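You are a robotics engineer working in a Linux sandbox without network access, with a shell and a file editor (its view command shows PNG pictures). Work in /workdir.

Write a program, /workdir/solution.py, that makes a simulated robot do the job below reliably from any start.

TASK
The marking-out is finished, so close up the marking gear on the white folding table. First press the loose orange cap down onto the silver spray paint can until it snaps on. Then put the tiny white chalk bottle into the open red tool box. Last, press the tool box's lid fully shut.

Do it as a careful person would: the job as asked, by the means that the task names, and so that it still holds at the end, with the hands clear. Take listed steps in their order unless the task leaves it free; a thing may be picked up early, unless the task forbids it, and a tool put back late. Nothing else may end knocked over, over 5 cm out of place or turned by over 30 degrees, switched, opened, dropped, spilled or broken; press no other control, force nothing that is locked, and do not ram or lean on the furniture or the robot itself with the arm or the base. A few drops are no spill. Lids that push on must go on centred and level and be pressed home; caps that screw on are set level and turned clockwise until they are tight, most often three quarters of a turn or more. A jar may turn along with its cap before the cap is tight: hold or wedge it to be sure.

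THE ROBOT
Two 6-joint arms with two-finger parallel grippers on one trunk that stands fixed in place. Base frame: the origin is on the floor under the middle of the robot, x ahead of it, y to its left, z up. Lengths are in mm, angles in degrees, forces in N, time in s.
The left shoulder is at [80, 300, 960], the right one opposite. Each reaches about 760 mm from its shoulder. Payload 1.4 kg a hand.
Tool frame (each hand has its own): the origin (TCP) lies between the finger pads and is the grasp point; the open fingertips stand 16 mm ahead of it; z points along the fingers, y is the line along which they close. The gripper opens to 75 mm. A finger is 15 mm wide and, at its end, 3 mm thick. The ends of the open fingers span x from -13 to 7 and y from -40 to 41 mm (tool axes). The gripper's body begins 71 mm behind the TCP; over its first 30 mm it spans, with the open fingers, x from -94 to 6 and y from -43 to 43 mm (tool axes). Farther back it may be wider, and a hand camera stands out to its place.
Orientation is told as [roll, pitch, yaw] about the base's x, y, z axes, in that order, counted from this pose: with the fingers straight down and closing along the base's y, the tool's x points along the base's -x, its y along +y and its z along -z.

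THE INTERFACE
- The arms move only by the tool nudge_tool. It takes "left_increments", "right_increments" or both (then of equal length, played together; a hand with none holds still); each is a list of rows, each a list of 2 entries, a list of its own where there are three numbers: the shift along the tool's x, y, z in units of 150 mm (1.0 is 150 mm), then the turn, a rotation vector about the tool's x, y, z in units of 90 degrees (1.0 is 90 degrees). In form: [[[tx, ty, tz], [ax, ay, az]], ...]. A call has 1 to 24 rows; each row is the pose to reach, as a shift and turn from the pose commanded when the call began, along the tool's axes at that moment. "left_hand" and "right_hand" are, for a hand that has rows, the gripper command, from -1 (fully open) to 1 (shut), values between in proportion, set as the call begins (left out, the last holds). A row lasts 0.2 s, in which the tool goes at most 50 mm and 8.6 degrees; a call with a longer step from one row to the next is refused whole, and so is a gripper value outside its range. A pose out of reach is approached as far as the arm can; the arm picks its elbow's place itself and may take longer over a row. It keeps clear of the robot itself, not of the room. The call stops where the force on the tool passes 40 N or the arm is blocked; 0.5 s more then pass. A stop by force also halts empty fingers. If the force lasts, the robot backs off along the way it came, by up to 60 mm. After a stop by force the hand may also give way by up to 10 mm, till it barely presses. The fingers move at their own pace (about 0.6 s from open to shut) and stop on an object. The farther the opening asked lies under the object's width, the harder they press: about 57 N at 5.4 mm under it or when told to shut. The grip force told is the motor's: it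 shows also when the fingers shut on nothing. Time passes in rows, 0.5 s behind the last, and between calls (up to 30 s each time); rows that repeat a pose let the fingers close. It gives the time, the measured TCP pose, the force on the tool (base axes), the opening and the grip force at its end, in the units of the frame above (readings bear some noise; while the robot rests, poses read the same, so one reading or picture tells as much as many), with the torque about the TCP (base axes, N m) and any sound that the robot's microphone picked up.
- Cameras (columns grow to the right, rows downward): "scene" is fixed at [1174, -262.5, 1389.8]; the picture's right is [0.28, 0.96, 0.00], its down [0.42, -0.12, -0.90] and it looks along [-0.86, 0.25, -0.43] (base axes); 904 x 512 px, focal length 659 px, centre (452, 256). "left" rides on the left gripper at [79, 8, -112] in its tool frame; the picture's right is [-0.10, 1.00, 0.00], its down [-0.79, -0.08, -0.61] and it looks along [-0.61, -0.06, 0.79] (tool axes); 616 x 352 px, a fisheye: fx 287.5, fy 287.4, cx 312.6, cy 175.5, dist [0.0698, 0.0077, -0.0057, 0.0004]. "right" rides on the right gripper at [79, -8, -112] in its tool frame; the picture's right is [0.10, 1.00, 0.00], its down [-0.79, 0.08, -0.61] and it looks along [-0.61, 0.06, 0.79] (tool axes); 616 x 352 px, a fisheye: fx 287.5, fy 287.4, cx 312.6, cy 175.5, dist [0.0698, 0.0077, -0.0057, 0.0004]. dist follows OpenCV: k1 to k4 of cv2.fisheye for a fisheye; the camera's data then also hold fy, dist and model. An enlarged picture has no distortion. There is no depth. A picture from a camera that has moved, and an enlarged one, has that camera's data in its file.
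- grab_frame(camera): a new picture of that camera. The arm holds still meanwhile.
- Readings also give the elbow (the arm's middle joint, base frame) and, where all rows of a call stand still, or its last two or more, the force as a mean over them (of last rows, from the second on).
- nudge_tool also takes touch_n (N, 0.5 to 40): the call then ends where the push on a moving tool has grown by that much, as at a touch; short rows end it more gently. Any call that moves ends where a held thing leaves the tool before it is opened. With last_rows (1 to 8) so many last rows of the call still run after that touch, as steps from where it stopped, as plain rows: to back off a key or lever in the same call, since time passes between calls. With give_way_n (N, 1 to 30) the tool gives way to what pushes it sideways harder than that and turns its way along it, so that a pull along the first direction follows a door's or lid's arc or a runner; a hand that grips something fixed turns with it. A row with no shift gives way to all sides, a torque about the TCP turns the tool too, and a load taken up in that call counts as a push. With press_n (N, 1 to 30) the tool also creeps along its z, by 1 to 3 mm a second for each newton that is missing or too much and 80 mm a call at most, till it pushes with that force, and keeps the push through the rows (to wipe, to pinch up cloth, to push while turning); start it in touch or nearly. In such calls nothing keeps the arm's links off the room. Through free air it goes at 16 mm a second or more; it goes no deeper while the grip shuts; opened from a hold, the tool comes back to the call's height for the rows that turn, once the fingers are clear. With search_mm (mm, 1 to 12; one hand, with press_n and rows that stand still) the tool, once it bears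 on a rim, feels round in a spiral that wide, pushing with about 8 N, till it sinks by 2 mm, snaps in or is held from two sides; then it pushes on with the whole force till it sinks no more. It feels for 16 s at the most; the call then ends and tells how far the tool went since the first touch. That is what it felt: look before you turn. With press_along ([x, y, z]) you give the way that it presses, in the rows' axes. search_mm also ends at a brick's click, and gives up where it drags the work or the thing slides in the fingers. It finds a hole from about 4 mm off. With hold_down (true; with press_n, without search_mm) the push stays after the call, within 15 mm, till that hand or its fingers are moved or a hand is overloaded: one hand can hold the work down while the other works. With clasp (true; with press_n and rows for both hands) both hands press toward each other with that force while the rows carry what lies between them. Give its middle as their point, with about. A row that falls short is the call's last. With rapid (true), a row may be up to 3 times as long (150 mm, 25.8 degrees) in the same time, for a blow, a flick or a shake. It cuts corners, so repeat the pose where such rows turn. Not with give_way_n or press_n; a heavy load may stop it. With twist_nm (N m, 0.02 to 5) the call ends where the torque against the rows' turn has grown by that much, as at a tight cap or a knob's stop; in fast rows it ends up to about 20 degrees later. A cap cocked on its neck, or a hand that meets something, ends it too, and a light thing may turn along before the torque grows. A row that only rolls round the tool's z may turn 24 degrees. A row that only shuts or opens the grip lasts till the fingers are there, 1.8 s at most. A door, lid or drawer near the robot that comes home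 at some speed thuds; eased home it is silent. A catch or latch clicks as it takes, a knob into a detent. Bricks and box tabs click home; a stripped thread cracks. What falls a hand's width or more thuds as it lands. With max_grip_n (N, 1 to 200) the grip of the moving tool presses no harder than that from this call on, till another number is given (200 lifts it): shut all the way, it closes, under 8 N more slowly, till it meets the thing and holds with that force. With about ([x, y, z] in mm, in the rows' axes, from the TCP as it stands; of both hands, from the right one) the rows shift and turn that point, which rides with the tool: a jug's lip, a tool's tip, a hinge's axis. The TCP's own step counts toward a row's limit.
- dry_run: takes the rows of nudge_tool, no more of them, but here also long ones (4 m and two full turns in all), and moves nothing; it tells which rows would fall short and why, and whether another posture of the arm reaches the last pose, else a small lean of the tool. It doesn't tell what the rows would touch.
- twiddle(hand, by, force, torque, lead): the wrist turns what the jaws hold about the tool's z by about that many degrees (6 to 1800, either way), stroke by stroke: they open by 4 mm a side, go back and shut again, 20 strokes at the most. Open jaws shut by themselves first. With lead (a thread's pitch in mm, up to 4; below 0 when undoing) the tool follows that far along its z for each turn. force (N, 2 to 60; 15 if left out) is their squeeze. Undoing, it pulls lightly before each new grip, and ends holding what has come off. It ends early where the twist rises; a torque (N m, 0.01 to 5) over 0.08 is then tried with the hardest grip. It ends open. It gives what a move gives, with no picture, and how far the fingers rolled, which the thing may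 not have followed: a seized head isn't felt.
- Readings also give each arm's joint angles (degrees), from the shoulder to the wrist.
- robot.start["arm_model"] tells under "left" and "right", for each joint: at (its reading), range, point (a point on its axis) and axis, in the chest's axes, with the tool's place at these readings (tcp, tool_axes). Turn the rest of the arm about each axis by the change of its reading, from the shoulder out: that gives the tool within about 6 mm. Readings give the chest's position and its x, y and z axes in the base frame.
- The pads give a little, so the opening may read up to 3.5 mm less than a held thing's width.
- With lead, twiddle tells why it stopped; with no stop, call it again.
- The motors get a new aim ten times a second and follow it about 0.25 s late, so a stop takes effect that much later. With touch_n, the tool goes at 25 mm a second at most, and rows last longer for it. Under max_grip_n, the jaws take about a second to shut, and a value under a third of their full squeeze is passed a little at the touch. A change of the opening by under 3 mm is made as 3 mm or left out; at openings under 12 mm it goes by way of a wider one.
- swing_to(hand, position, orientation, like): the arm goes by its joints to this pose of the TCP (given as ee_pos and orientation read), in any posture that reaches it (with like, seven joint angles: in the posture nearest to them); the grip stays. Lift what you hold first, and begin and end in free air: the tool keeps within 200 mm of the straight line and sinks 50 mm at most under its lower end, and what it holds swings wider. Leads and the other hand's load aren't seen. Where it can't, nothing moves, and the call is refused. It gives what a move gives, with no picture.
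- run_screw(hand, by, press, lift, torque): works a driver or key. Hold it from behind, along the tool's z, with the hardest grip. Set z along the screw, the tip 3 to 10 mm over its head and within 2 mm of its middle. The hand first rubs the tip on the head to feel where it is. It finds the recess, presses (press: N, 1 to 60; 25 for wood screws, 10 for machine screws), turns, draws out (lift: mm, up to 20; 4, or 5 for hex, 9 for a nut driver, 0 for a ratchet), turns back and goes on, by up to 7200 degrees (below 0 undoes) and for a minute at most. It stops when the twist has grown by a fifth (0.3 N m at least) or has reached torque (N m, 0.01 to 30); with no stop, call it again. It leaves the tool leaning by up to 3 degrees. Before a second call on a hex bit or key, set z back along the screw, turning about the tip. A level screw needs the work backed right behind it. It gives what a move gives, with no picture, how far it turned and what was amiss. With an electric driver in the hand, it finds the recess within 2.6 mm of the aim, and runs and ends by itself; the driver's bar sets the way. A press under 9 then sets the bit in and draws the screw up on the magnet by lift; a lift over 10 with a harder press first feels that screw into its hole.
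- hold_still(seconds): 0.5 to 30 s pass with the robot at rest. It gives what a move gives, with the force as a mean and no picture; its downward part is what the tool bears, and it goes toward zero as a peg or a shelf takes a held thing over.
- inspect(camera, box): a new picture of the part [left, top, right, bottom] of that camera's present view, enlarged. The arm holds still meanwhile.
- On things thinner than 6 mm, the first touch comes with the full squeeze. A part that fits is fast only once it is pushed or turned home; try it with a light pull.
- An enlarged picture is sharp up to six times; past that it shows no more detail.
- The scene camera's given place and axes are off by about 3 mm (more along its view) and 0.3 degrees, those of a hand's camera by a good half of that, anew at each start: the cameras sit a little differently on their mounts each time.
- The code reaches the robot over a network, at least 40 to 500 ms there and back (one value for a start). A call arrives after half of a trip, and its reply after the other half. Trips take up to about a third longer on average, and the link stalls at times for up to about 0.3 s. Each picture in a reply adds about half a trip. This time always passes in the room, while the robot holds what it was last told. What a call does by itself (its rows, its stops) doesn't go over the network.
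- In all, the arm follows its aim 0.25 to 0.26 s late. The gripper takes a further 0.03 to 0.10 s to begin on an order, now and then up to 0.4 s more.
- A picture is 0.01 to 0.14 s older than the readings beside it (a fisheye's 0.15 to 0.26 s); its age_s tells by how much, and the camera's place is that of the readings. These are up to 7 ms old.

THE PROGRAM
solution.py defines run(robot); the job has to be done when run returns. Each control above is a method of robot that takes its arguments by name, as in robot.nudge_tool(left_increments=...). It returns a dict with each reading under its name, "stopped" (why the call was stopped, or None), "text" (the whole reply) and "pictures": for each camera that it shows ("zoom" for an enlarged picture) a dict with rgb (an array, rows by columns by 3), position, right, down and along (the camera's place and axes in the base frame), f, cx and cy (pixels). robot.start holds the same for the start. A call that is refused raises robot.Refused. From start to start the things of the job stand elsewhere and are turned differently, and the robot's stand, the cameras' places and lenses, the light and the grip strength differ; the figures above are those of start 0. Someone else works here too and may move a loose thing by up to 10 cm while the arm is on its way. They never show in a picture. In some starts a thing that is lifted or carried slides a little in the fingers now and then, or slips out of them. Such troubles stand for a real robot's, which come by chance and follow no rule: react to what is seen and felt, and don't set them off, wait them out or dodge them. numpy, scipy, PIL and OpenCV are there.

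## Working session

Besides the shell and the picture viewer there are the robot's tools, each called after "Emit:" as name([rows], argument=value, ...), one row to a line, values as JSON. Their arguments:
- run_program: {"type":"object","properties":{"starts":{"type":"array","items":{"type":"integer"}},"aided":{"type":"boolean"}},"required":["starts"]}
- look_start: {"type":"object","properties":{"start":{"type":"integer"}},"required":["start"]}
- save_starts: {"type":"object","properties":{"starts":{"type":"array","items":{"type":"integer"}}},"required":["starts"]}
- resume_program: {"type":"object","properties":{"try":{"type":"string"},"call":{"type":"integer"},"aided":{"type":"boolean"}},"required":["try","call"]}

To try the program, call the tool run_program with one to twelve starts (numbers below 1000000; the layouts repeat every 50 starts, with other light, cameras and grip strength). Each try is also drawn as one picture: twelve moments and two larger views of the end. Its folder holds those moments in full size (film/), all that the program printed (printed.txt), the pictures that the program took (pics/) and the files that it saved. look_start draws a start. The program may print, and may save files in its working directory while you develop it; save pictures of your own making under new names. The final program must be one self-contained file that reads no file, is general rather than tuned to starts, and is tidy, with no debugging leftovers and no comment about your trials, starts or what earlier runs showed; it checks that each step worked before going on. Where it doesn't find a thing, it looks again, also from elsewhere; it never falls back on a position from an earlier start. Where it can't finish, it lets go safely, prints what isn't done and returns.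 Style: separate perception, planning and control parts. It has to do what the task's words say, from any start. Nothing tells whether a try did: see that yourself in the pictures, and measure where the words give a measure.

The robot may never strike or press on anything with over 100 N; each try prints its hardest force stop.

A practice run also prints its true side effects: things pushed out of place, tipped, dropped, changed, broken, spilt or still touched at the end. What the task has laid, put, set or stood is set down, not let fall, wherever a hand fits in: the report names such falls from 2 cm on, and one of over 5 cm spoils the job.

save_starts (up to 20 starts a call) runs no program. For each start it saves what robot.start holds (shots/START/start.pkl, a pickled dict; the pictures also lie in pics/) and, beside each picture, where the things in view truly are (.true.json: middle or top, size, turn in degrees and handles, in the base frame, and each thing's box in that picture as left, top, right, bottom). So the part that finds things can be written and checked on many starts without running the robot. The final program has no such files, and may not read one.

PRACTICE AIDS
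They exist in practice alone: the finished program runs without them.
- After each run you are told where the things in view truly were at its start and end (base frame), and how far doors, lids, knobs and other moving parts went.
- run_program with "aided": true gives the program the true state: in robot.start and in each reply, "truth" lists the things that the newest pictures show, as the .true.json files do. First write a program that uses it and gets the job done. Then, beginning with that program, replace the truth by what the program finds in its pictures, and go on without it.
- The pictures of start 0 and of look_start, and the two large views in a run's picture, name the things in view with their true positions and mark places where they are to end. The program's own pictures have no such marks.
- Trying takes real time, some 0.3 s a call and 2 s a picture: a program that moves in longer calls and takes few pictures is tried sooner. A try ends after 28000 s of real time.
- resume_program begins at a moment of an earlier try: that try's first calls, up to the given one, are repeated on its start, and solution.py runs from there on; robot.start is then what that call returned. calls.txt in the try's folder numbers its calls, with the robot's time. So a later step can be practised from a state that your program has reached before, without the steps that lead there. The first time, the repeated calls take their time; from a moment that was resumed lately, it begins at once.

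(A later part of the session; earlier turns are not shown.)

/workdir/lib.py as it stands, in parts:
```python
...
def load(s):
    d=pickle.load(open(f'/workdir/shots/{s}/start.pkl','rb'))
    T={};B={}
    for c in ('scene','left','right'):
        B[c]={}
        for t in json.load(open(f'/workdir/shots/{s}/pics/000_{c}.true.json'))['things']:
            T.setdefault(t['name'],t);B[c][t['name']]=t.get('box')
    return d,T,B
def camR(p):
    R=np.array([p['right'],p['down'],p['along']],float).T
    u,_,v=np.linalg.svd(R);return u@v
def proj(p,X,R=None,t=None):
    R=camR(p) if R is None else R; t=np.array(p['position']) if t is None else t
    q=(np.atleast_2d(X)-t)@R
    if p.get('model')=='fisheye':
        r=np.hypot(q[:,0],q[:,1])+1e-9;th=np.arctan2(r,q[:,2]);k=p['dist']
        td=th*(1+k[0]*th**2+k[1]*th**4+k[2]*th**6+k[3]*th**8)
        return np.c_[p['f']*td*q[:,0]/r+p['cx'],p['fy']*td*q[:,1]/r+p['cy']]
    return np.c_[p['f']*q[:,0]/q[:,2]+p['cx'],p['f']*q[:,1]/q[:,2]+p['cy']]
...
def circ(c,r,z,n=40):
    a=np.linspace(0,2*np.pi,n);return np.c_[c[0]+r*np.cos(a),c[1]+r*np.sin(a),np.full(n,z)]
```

```bash
cd /workdir && head -48 runs/005_start3/printed.txt | cut -c1-260; ls runs/005_start3 runs/005_start3/pics; cat > sheet.py <<'E'
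import sys,cv2,numpy as np
out,cols,w=sys.argv[1],int(sys.argv[2]),int(sys.argv[3]);ims=[]
for f in sys.argv[4:]:
    im=cv2.imread(f);im=cv2.resize(im,(w,int(im.shape[0]*w/im.shape[1])),interpolation=cv2.INTER_AREA if w<im.shape[1] else cv2.INTER_CUBIC)
    cv2.putText(im,f.split('/')[-1][:-4],(4,16),0,0.5,(0,255,255),1);ims.append(im)
rows=[]
for i in range(0,len(ims),cols):
    r=ims[i:i+cols];h=max(a.shape[0] for a in r)
    r=[np.pad(a,((0,h-a.shape[0]),(0,0),(0,0))) for a in r]+[np.zeros((h,w,3),np.uint8)]*(cols-len(r));rows.append(np.hstack(r))
cv2.imwrite(out,np.vstack(rows))
E
```

```text
/workdir/runs/005_start3 True ['stopped', 'text', 'clock', 'left_ee_pos', 'left_orientation', 'left_ft_force', 'left_ft_torque', 'left_grip_width', 'left_finger_force', 'left_joint angles', 'left_elbow', 'right_ee_pos', 'right_orientation', 'right_ft_force', '
{'position': array([  57.3, -771.1, 1204.6]), 'right': array([ 0.934 , -0.3572,  0.    ]), 'down': array([-0.0696, -0.182 , -0.9808]), 'along': array([ 0.3503,  0.9161, -0.1949]), 'f': 1045.3, 'cx': 233.4, 'cy': 100.4, 'age_s': 0.026, 'rgb': (512, 904, 3)}
clock: 1.8
left_ee_pos: [397.2, 302.6, 886.1]
left_orientation: [0.3, -0.2, 0.0]
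left_ft_force: [-0.2, 0.7, 0.4]
left_ft_torque: [0.02, 0.01, -0.03]
left_grip_width: 74.9
left_finger_force: 0.0
left_joint angles: [-0.3, 26.6, 0.0, 93.2, 60.0, 90.3, -0.3]
left_elbow: [198.0, 301.0, 1195.9]
right_ee_pos: [328.5, -224.9, 1013.7]
right_orientation: [0.3, -19.9, 0.0]
right_ft_force: [0.0, -1.2, -2.4]
right_ft_torque: [0.08, -0.05, 0.07]
right_grip_width: 74.9
right_finger_force: 0.1
right_joint angles: [16.3, -6.6, 0.0, 102.9, 64.5, 95.2, 15.3]
right_elbow: [50.2, -303.0, 1222.0]
right joints allow a turn about the tool's z of: [100.0, -140.0]
chest position: [0.0, 0.0, 959.9]
chest axes: [[1.0, 0.0, 0.0], [0.0, 1.0, 0.0], [0.0, 0.0, 1.0]]
dict_keys(['stopped', 'text', 'clock', 'left_ee_pos', 'left_orientation', 'left_ft_force', 'left_ft_torque', 'left_grip_width', 'left_finger_force', 'left_joint angles', 'left_elbow', 'right_ee_pos', 'right_orientation', 'right_ft_force', 'right_ft_torque', 'r
{'position': array([  57.3, -771.1, 1204.6]), 'right': array([ 0.934 , -0.3572,  0.    ]), 'down': array([-0.0696, -0.182 , -0.9808]), 'along': array([ 0.3503,  0.9161, -0.1949]), 'f': 2083.6, 'cx': 460.5, 'cy': -128.8, 'age_s': 0.045, 'rgb': (512, 904, 3)}
{'position': array([  57.3, -771.1, 1204.6]), 'right': array([ 0.934 , -0.3572,  0.    ]), 'down': array([-0.0696, -0.182 , -0.9808]), 'along': array([ 0.3503,  0.9161, -0.1949]), 'f': 3745.5, 'cx': 616.6, 'cy': -969.1, 'age_s': 0.042, 'rgb': (512, 904, 3)}
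{'position': array([  57.3, -771.1, 1204.6]), 'right': array([ 0.934 , -0.3572,  0.    ]), 'down': array([-0.0696, -0.182 , -0.9808]), 'along': array([ 0.3503,  0.9161, -0.1949]), 'f': 4251.6, 'cx': 998.6, 'cy': -878.7, 'age_s': 0.038, 'rgb': (512, 904, 3)}
 t 3.5 [359.1, 303.7, 986.6] [0.0, -19.8, 0.2] F [4.2, -1.1, 1.7] w 74.9 0.1 q [-0.8, -2.8, 0.0, 105.7, 57.3, 89.8, -0.5] None 
[330, 230, 1000] t 6.1 [325.3, 230.1, 999.4] [-0.1, -0.4, -59.7] F [-3.7, 2.3, -1.9] w 74.9 0.1 q [20.4, 7.5, 0.0, 92.1, 80.1, 89.6, -39.3] None 
  fix t 7.0 [330.2, 229.4, 999.2] [0.0, 0.0, -60.1] F [-0.1, 0.6, -0.8] w 74.9 0.0 q [20.4, 8.8, 0.0, 90.8, 80.5, 90.0, -39.7] None 
[330, 180, 1000] t 8.5 [333.1, 181.1, 998.9] [0.6, -14.2, -45.5] F [4.2, -1.1, 1.5] w 74.9 0.2 q [23.9, 2.2, 0.0, 97.2, 67.1, 85.4, -20.9] None 
  fix t 9.3 [330.8, 179.6, 1000.1] [0.1, -15.1, -45.1] F [-1.4, 0.9, -1.2] w 74.9 0.0 q [23.9, 1.3, 0.0, 97.9, 66.7, 84.7, -20.5] None 
[330, 180, 980] t 10.6 [329.2, 178.0, 982.2] [-0.6, -29.9, -44.5] F [3.8, -1.5, 2.7] w 74.9 0.2 q [20.6, -11.3, 0.0, 116.2, 47.5, 77.8, -21.0] None 
  fix t 11.4 [328.5, 179.3, 979.5] [-0.2, -30.3, -44.9] F [4.0, -2.1, 2.3] w 74.9 0.1 q [20.4, -11.9, 0.0, 117.4, 46.6, 77.8, -21.5] None 
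[330, 160, 1020] t 12.7 [331.2, 161.6, 1018.8] [0.8, -44.8, -45.6] F [4.3, -1.3, 2.5] w 74.9 0.1 q [20.6, -21.7, 0.0, 121.6, 37.9, 73.4, -18.2] None 
  fix t 13.4 [329.3, 159.0, 1019.7] [-0.1, -45.1, -45.2] F [0.5, 0.4, 0.2] w 74.9 0.1 q [20.8, -21.9, 0.0, 121.6, 37.9, 72.9, -17.7] None 
[400, 100, 1020] t 14.9 [396.2, 101.5, 1021.5] [-0.3, -20.6, -44.9] F [-7.1, 3.5, -4.0] w 74.9 0.0 q [29.8, 18.0, 0.0, 74.0, 68.1, 84.5, -14.2] None 
  fix t 15.7 [401.3, 99.7, 1019.5] [0.0, -20.2, -44.9] F [-7.2, 4.2, -4.4] w 74.9 0.0 q [29.8, 19.6, 0.0, 72.3, 68.5, 84.8, -14.3] None 
[350, 200, 1050] t 17.8 [353.2, 199.6, 1050.2] [1.1, -59.1, -30.9] F [2.4, -1.1, 4.0] w 74.9 0.0 q [12.4, -32.1, 0.0, 129.3, 24.9, 75.3, -9.7] None 
  fix t 18.6 [350.0, 199.9, 1051.4] [0.1, -60.0, -30.1] F [3.6, -1.8, 4.5] w 74.9 0.0 q [12.0, -33.4, 0.0, 130.2, 24.5, 74.5, -9.3] None 
{'position': array([ 234.2,  274.3, 1037.5]), 'right': array([0.5392, 0.8379, 0.0844]), 'down': array([-0.1597,  0.0035,  0.9871]), 'along': array([ 0.8269, -0.5458,  0.1357]), 'f': 819.2, 'cx': 323.0, 'cy': 358.5, 'age_s': 0.248, 'rgb': (616, 616, 3)}
x+1 t 19.6 [349.5, 200.3, 1051.4] [-0.1, -60.2, -29.9] F [0.2, -1.1, 1.6] w 74.9 0.0 q [11.8, -33.6, 0.0, 130.4, 24.4, 74.3, -9.2] None 
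x+1 t 20.4 [350.0, 199.7, 1051.9] [-0.1, -60.3, -29.9] F [-0.7, 0.5, 0.9] w 74.9 0.1 q [11.9, -33.6, 0.0, 130.4, 24.2, 74.3, -9.1] None 
x+1 t 21.2 [349.9, 199.7, 1051.8] [-0.1, -60.3, -29.9] F [-1.5, 0.3, 0.5] w 74.9 0.1 q [11.9, -33.6, 0.0, 130.4, 24.2, 74.3, -9.1] None 
x+1 t 22.0 [351.0, 200.0, 1050.4] [-0.3, -60.1, -29.7] F [-0.9, -0.4, -0.5] w 74.9 0.0 q [11.8, -33.2, 0.0, 130.4, 24.0, 74.3, -9.2] None 
x+1 t 22.7 [352.3, 200.0, 1050.1] [-0.4, -60.1, -29.6] F [-1.9, -0.8, 0.7] w 74.9 0.1 q [11.7, -32.9, 0.0, 130.4, 23.8, 74.1, -9.2] None 
x+1 t 23.5 [353.0, 199.4, 1049.9] [-0.4, -60.1, -29.6] F [-2.0, 0.5, 0.2] w 74.9 0.0 q [11.8, -32.7, 0.0, 130.4, 23.6, 74.1, -9.1] None 
x+1 t 24.3 [353.6, 199.5, 1048.6] [-0.6, -59.9, -29.4] F [-2.2, -0.6, -2.0] w 74.9 0.0 q [11.6, -32.5, 0.0, 130.3, 23.6, 74.0, -9.2] None 
x+1 t 25.1 [353.6, 199.5, 1048.7] [-0.6, -59.9, -29.4] F [-1.2, 0.2, -0.8] w 74.9 0.1 q [11.7, -32.5, 0.0, 130.3, 23.6, 74.1, -9.2] None 
runs/005_start3:
calls.txt
film
film.png
log.pkl
pics
printed.txt
solution.py

runs/005_start3/pics:
000_left.json
000_left.png
000_right.json
000_right.png
000_scene.json
000_scene.png
001_zoom.json
001_zoom.png
003_zoom.json
003_zoom.png
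004_zoom.json
004_zoom.png
005_zoom.json
005_zoom.png
010_left.json
010_left.png
013_left.json
013_left.png
017_left.json
017_left.png
020_left.json
020_left.png
023_left.json
023_left.png
027_left.json
027_left.png
028_zoom.json
028_zoom.png
```

```bash
cd /workdir && P=runs/005_start3/pics; python3 sheet.py view/a.png 2 800 $P/001_zoom.png $P/003_zoom.png $P/004_zoom.png $P/005_zoom.png $P/010_left.png $P/013_left.png $P/017_left.png $P/020_left.png; head -12 runs/005_start3/calls.txt | cut -c1-200
```

```text
1 0.1 s inspect
2 1.8 s nudge_tool
3 1.8 s inspect
4 1.9 s inspect
5 2.1 s inspect
6 3.5 s nudge_tool
7 6.1 s nudge_tool
8 7.0 s nudge_tool
9 7.0 s grab_frame
10 8.5 s nudge_tool
11 9.3 s nudge_tool
12 9.3 s grab_frame
```

View /workdir/view/a.png

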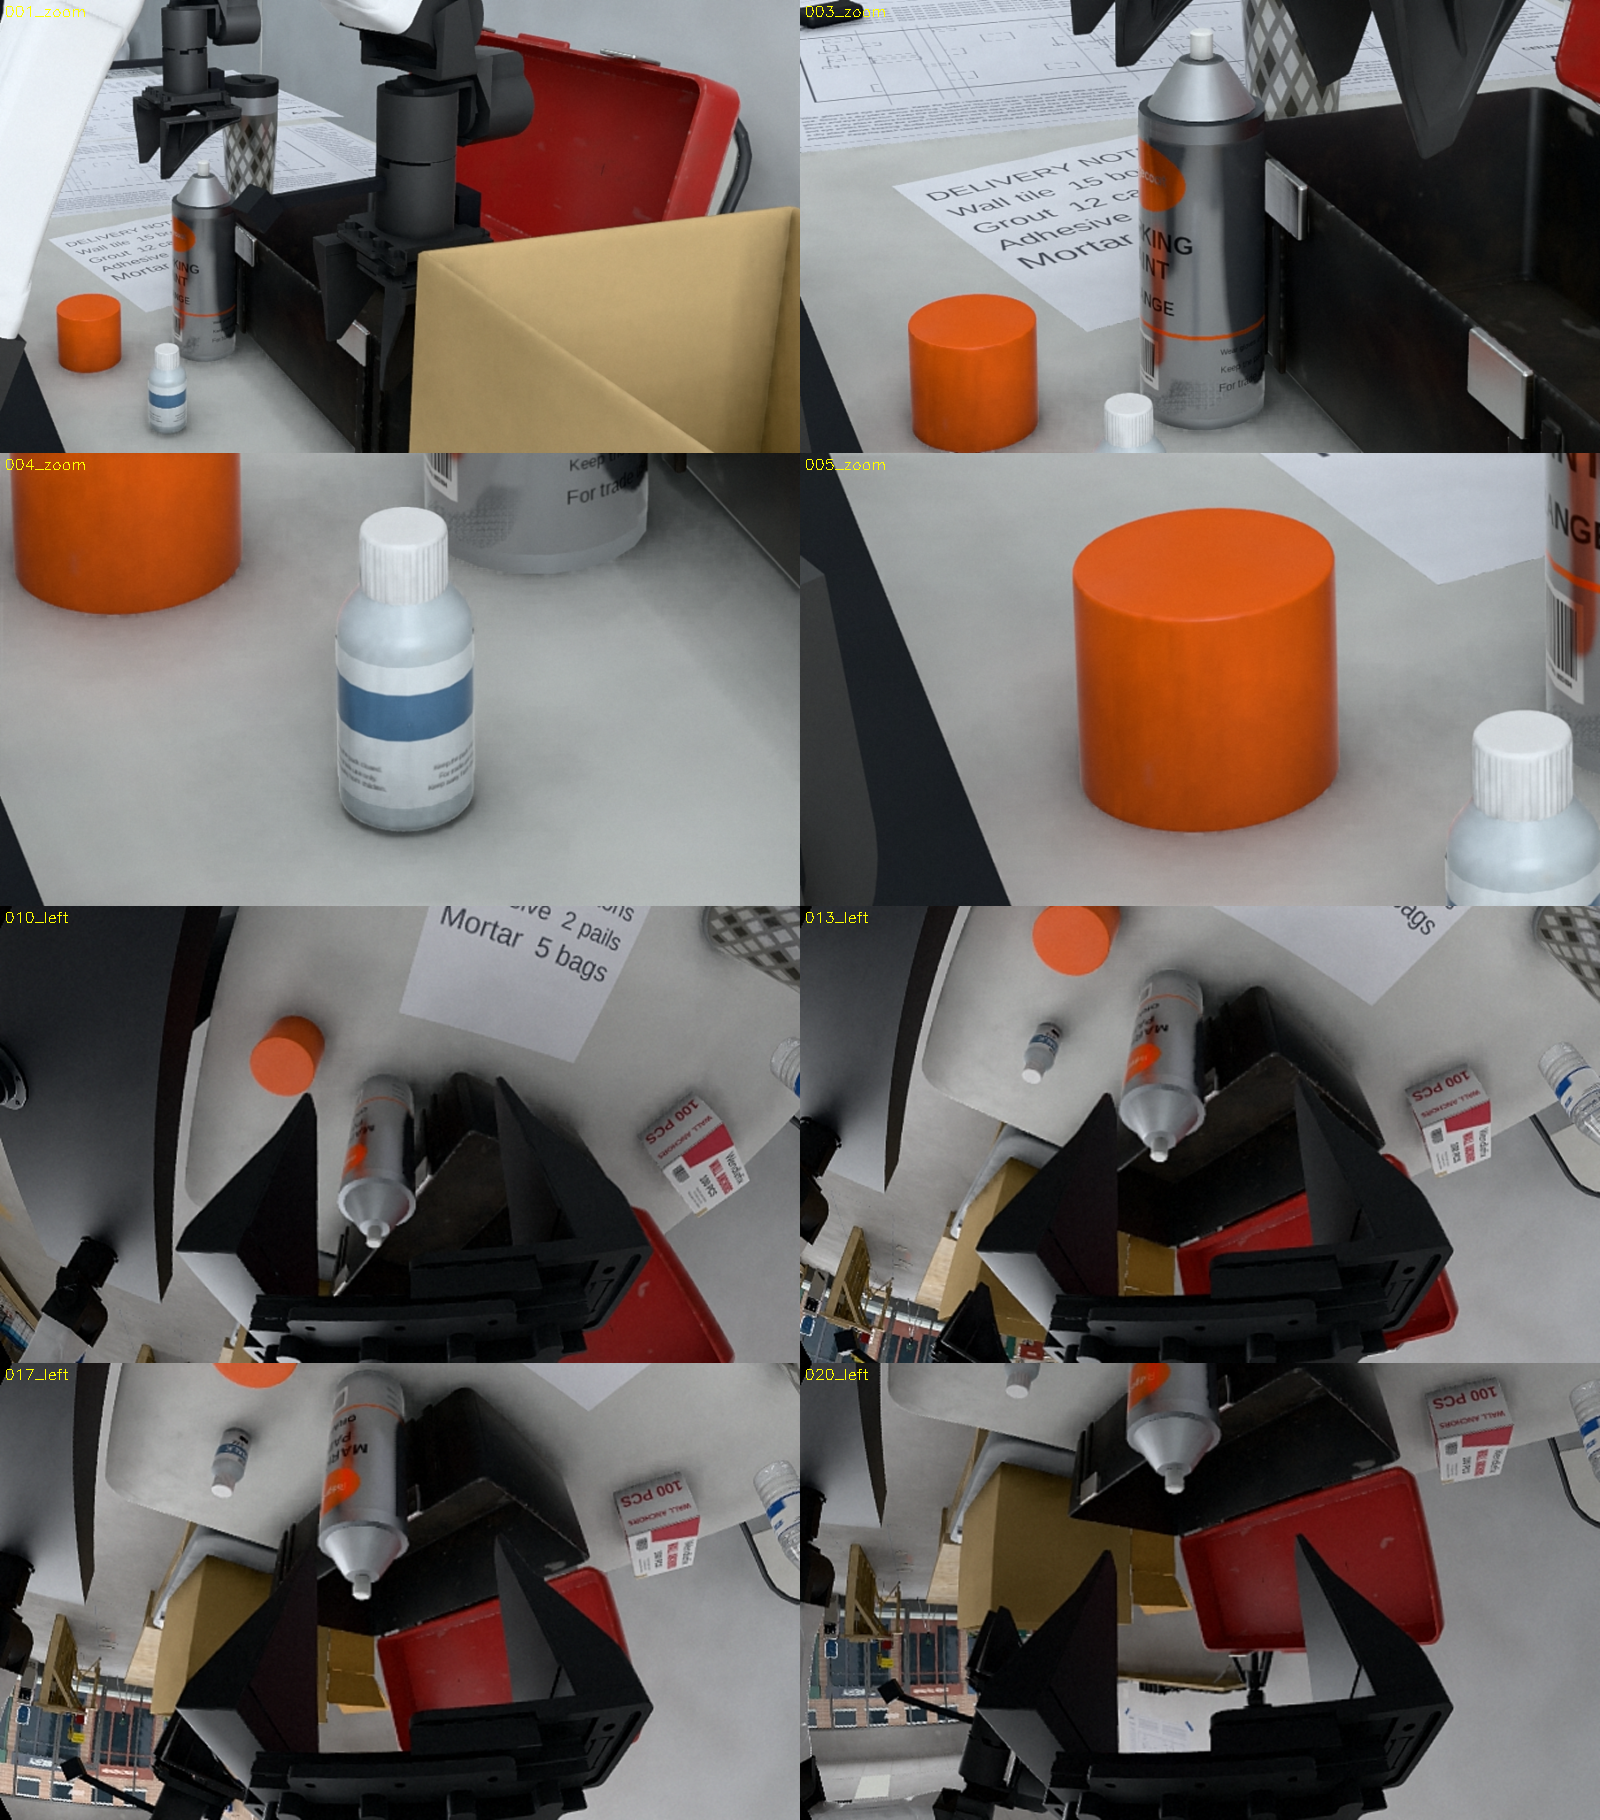

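```bash
cd /workdir && cat >> lib.py <<'E'
def pic(path):
    p=json.load(open(path[:-4]+'.json'));p['rgb']=cv2.imread(path)[...,::-1].copy()
    for k in('position','right','down','along'):p[k]=np.array(p[k])
    return p
def ortho(p,c,half,h,s=4,z0=740):
    v=np.array([c[0],c[1],0])-[*p['position'][:2],0];v/=np.linalg.norm(v);t=np.array([v[1],-v[0],0])
    a,z=np.meshgrid(np.arange(-half,half,1/s),np.arange(h,-20,-1/s))
    X=np.array([c[0],c[1],z0])+a[...,None]*t+z[...,None]*[0,0,1]
    u=proj(p,X.reshape(-1,3)).reshape(*a.shape,2).astype(np.float32)-.5
    im=cv2.remap(p['rgb'],u[...,0],u[...,1],cv2.INTER_CUBIC)
    for zz in range(0,h,10):
        y=int((h-zz)*s);cv2.line(im,(0,y),(25,y),(0,255,0),1);cv2.line(im,(im.shape[1]-25,y),(im.shape[1],y),(0,255,0),1);cv2.putText(im,str(zz),(0,y-2),0,.4,(255,255,0))
    return im
E
python3 - <<'E'
from lib import *
P='runs/005_start3/pics/'
def draw(p,c,prof,box,s):
    im=cv2.resize(p['rgb'],None,fx=s,fy=s,interpolation=cv2.INTER_CUBIC)
    for r,z in prof:
        u=proj(p,circ(c,r,740+z,60))*s
        for x in u: cv2.circle(im,(int(x[0]),int(x[1])),1,(0,255,0),-1)
    return im[int(box[1]*s):int(box[3]*s),int(box[0]*s):int(box[2]*s)]
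a=draw(pic(P+'003_zoom.png'),[379,79],[(33,0),(33,45),(33,165),(27,168),(12,192),(6,205)],[360,0,560,512],2)
b=draw(pic(P+'004_zoom.png'),[295,-49],[(17,0),(17,24),(17,36),(17,46),(10.5,58),(10.5,75)],[350,0,570,512],2)
c=draw(pic(P+'005_zoom.png'),[260,100],[(33,0),(33,57)],[280,0,640,512],2)
cv2.imwrite('view/a.png',np.hstack([a,b,c])[...,::-1])
E
```

```text
(no output)
```

View /workdir/view/a.png

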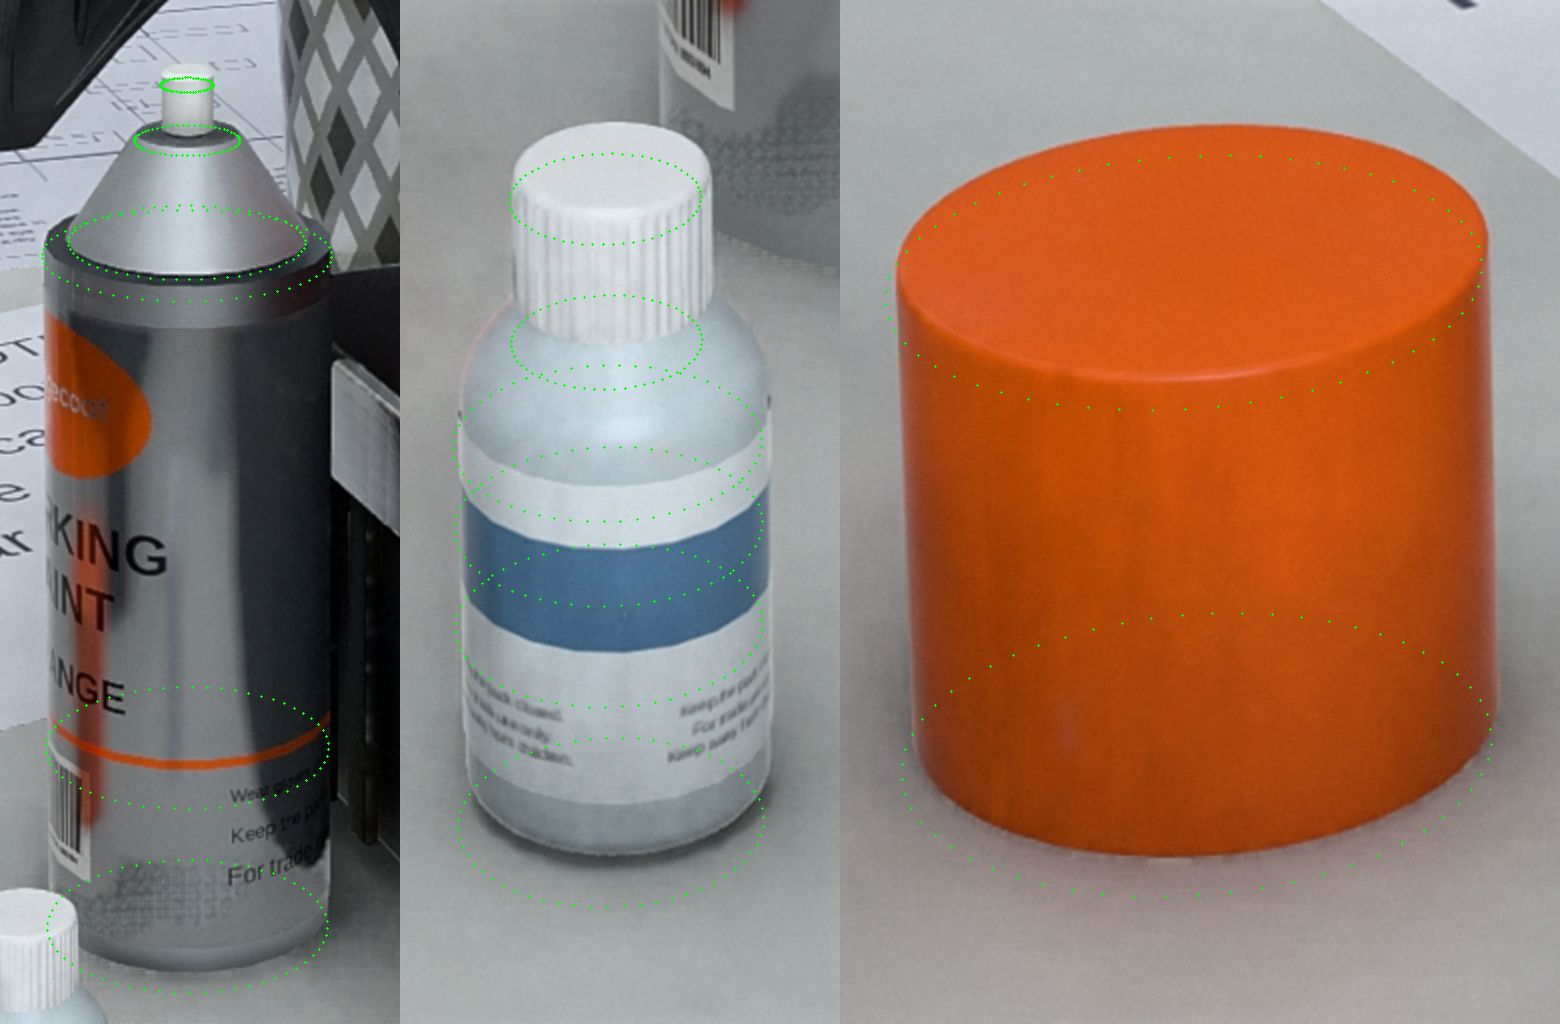

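```bash
cd /workdir && cat > ovbox.py <<'E'
from lib import *
import sys
def boxlines(c,R,lo,hi):
    L=[]
    P=np.array([[x,y,z] for x in(lo[0],hi[0]) for y in(lo[1],hi[1]) for z in(lo[2],hi[2])])
    for i in range(8):
        for b in(1,2,4):
            if not i&b:L.append(c+np.linspace(P[i],P[i|b],12)@R.T)
    return L
ims=[]
for s,roi in ((1,(100,170,460,512)),(17,(420,0,820,380)),(5,(20,180,420,512)),(13,(180,210,620,512))):
    d,T,B=load(s);p=d['pictures']['scene'];k=2.2
    im=cv2.resize(p['rgb'],None,fx=k,fy=k,interpolation=cv2.INTER_CUBIC)
    t=T['tool box'];R=Rot.from_euler('z',t['yaw']+90,degrees=True).as_matrix();c=np.array([*t['centre'][:2],740])
    L=boxlines(c,R,[-104,-200,0],[104,200,123])
    Rl=R@Rot.from_euler('y',105,degrees=True).as_matrix()
    L+=boxlines(c+R@[106,0,124],Rl,[-210,-200,0],[-2,200,60])
    L+=boxlines(np.zeros(3),np.eye(3),[-60,-400,840],[150,400,890])
    for l in L: cv2.polylines(im,[np.clip(proj(p,l)*k*8,-30000,30000).astype(np.int32)],False,(0,255,0),1,cv2.LINE_AA,3)
    cv2.imwrite(f'view/b{s}.png',im[...,::-1])
    im=im[int(roi[1]*k):int(roi[3]*k),int(roi[0]*k):int(roi[2]*k)];o=np.zeros((760,900,3),np.uint8);o[:min(760,im.shape[0]),:min(900,im.shape[1])]=im[:760,:900];ims.append(o)
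cv2.imwrite('view/a.png',np.vstack([np.hstack(ims[:2]),np.hstack(ims[2:])])[...,::-1])
E
python3 ovbox.py; python3 -c "
from lib import *
for s in (2,9,1):
    d,T,B=load(s);print(d['right_orientation'],d['right_joint angles'])"
```

```text
[0.5, -0.1, -0.3] [12.5, 51.2, 0.0, 54.4, 74.1, 89.5, 12.8]
[-0.4, 0.7, 0.4] [0.2, 8.0, 0.0, 118.4, 54.3, 90.4, -0.2]
[-0.4, 0.1, -0.2] [-36.2, 1.4, 0.0, 90.8, 87.7, 90.4, -36.0]
```

View /workdir/view/a.png

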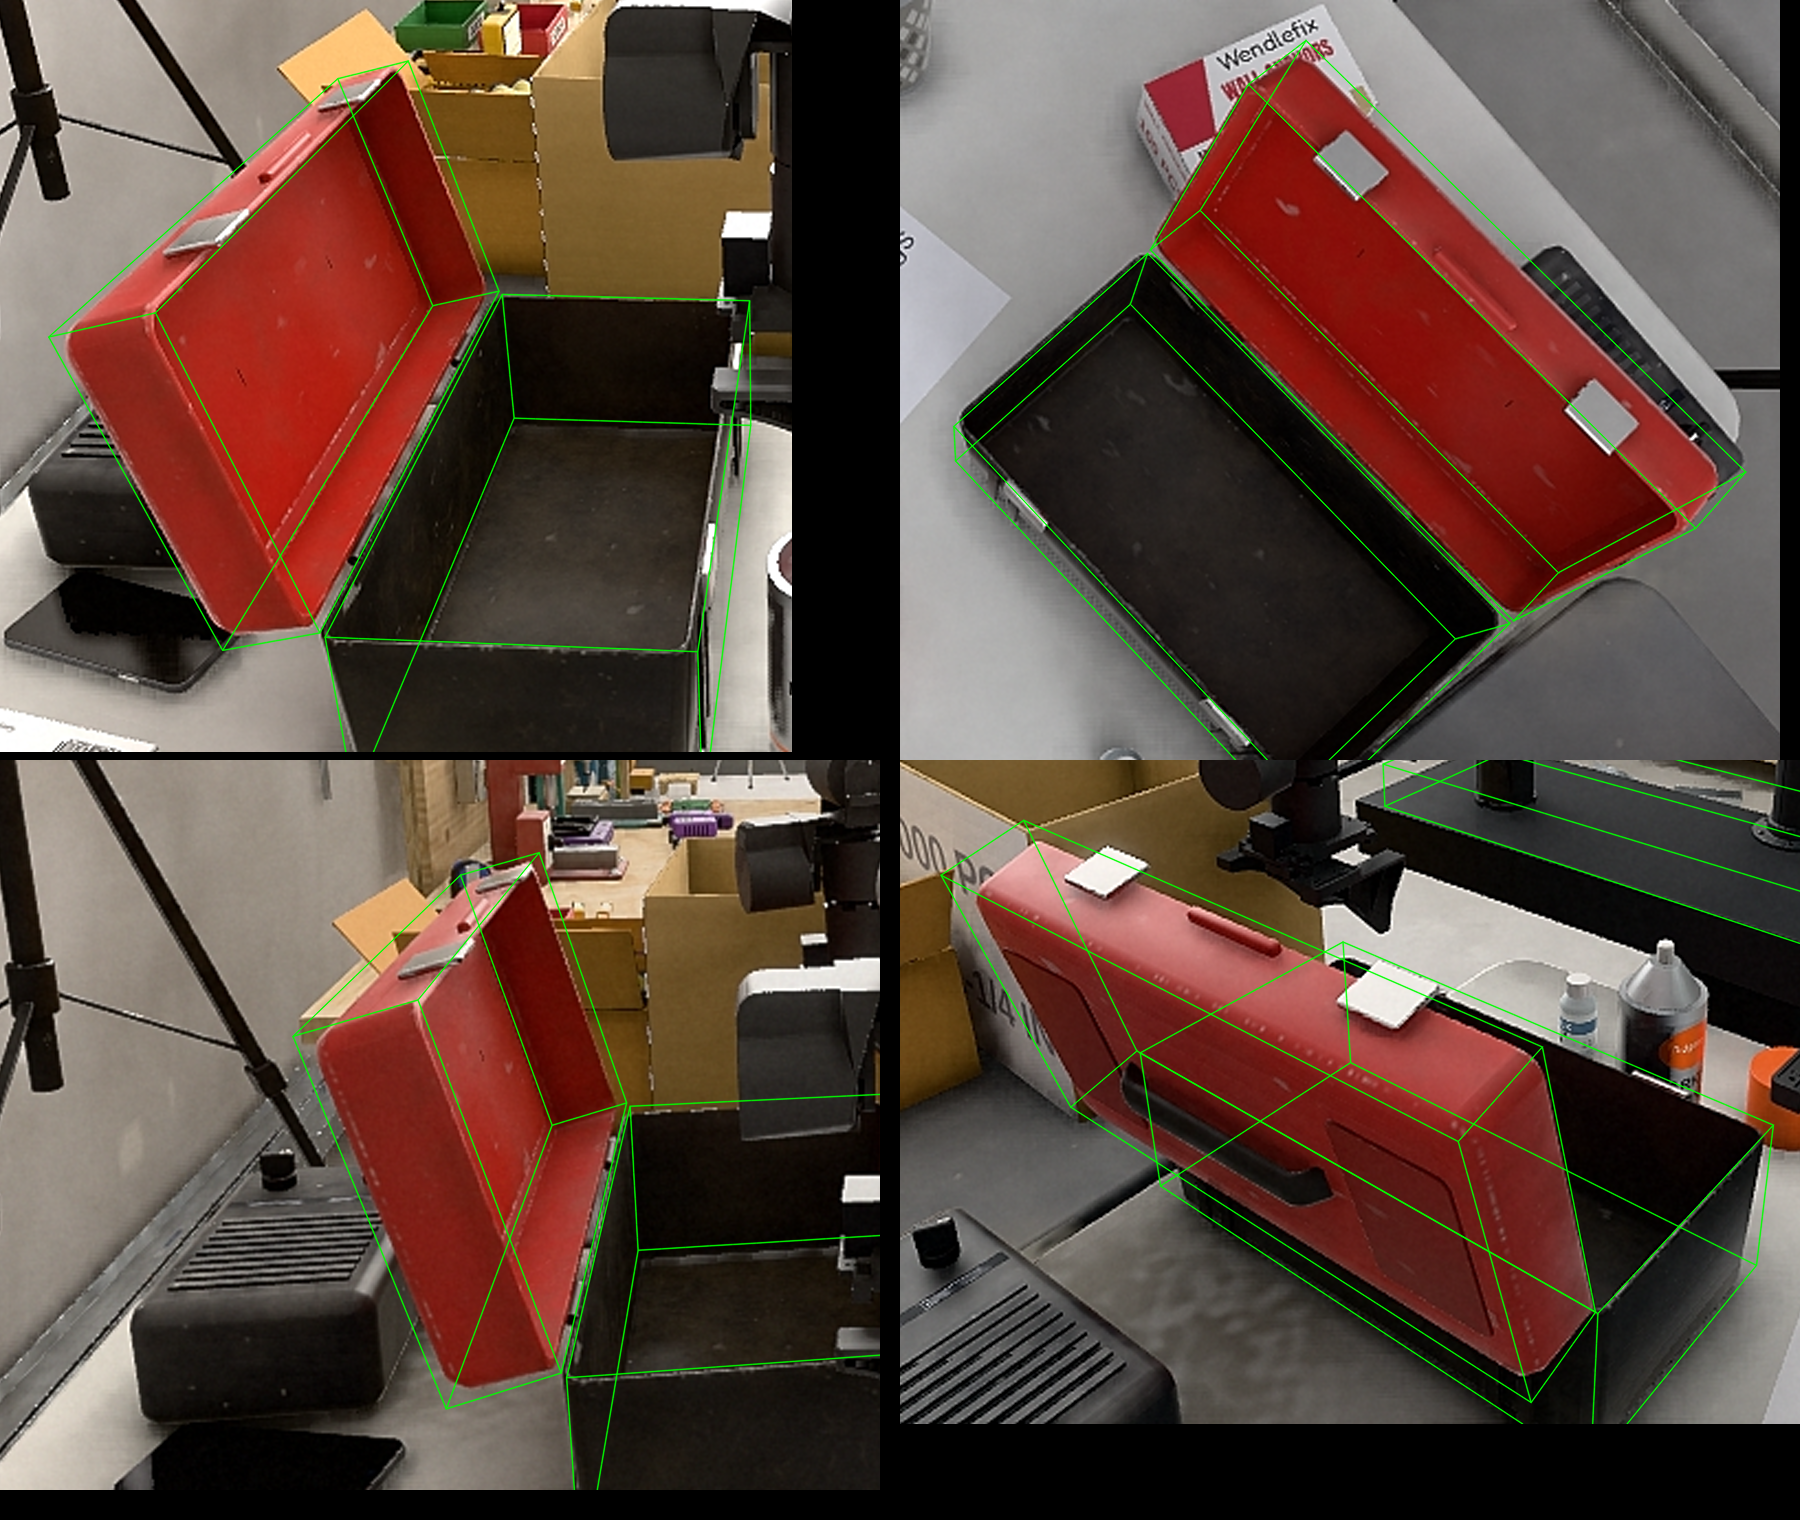

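```bash
cd /workdir && python3 - <<'E'
from lib import *
def tri(obs):
    A=np.zeros((3,3));b=np.zeros(3)
    for s,u in obs:
        p=load(s)[0]['pictures']['scene'];d=camR(p)@[(u[0]-p['cx'])/p['f'],(u[1]-p['cy'])/p['f'],1];d/=np.linalg.norm(d)
        M=np.eye(3)-np.outer(d,d);A+=M;b+=M@p['position']
    return np.linalg.solve(A,b).round()
print(tri([(2,(204,333)),(4,(459,449)),(0,(650,247))]),tri([(2,(171,441)),(4,(575,491))]),tri([(2,(659,455)),(0,(181,290))]), tri([(0,(409,229)),(4,(662,388)),(2,(401,496))]))
d,T,B=load(1);p=d['pictures']['scene'];k=4
im=cv2.resize(p['rgb'],None,fx=k,fy=k,interpolation=cv2.INTER_CUBIC)
im=np.clip(255*(im/255.)**.6,0,255).astype(np.uint8)
R=Rot.from_euler('xyz',d['left_orientation'],degrees=True).as_matrix()@np.diag([-1,1,-1]);t=np.array(d['left_ee_pos'])
for z in range(20,-301,-20):
    for x in range(-140,101,20):
        u=proj(p,t+R@[x,-40 if z>-100 else 0,z]*1)[0]*k if 0 else proj(p,t+R@[x,0,z])[0]*k
        cv2.circle(im,(int(u[0]),int(u[1])),4 if x==0 or z%100==0 else 2,(0,255,0),-1)
a=im[60*k:440*k,350*k:670*k];a=cv2.resize(a,None,fx=.7,fy=.7,interpolation=cv2.INTER_AREA)
d,T,B=load(7);p=d['pictures']['scene'];k=5
im=cv2.resize(p['rgb'],None,fx=k,fy=k,interpolation=cv2.INTER_CUBIC)
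im=np.clip(255*(im/255.)**.6,0,255).astype(np.uint8)
R=Rot.from_euler('xyz',d['left_orientation'],degrees=True).as_matrix()@np.diag([-1,1,-1]);t=np.array(d['left_ee_pos'])
for z in range(20,-301,-20):
    for y in range(-80,81,20):
        u=proj(p,t+R@[-60,y,z])[0]*k
        cv2.circle(im,(int(u[0]),int(u[1])),4 if y==0 or z%100==0 else 2,(0,255,0),-1)
b=im[170*k:170*k+a.shape[0],580*k:740*k]
cv2.imwrite('view/a.png',np.hstack([a,b])[...,::-1])
E
```

```text
[146. 450. 848.] [-57. 449. 843.] [ 166. -419.  885.] [-47.   3. 847.]
```

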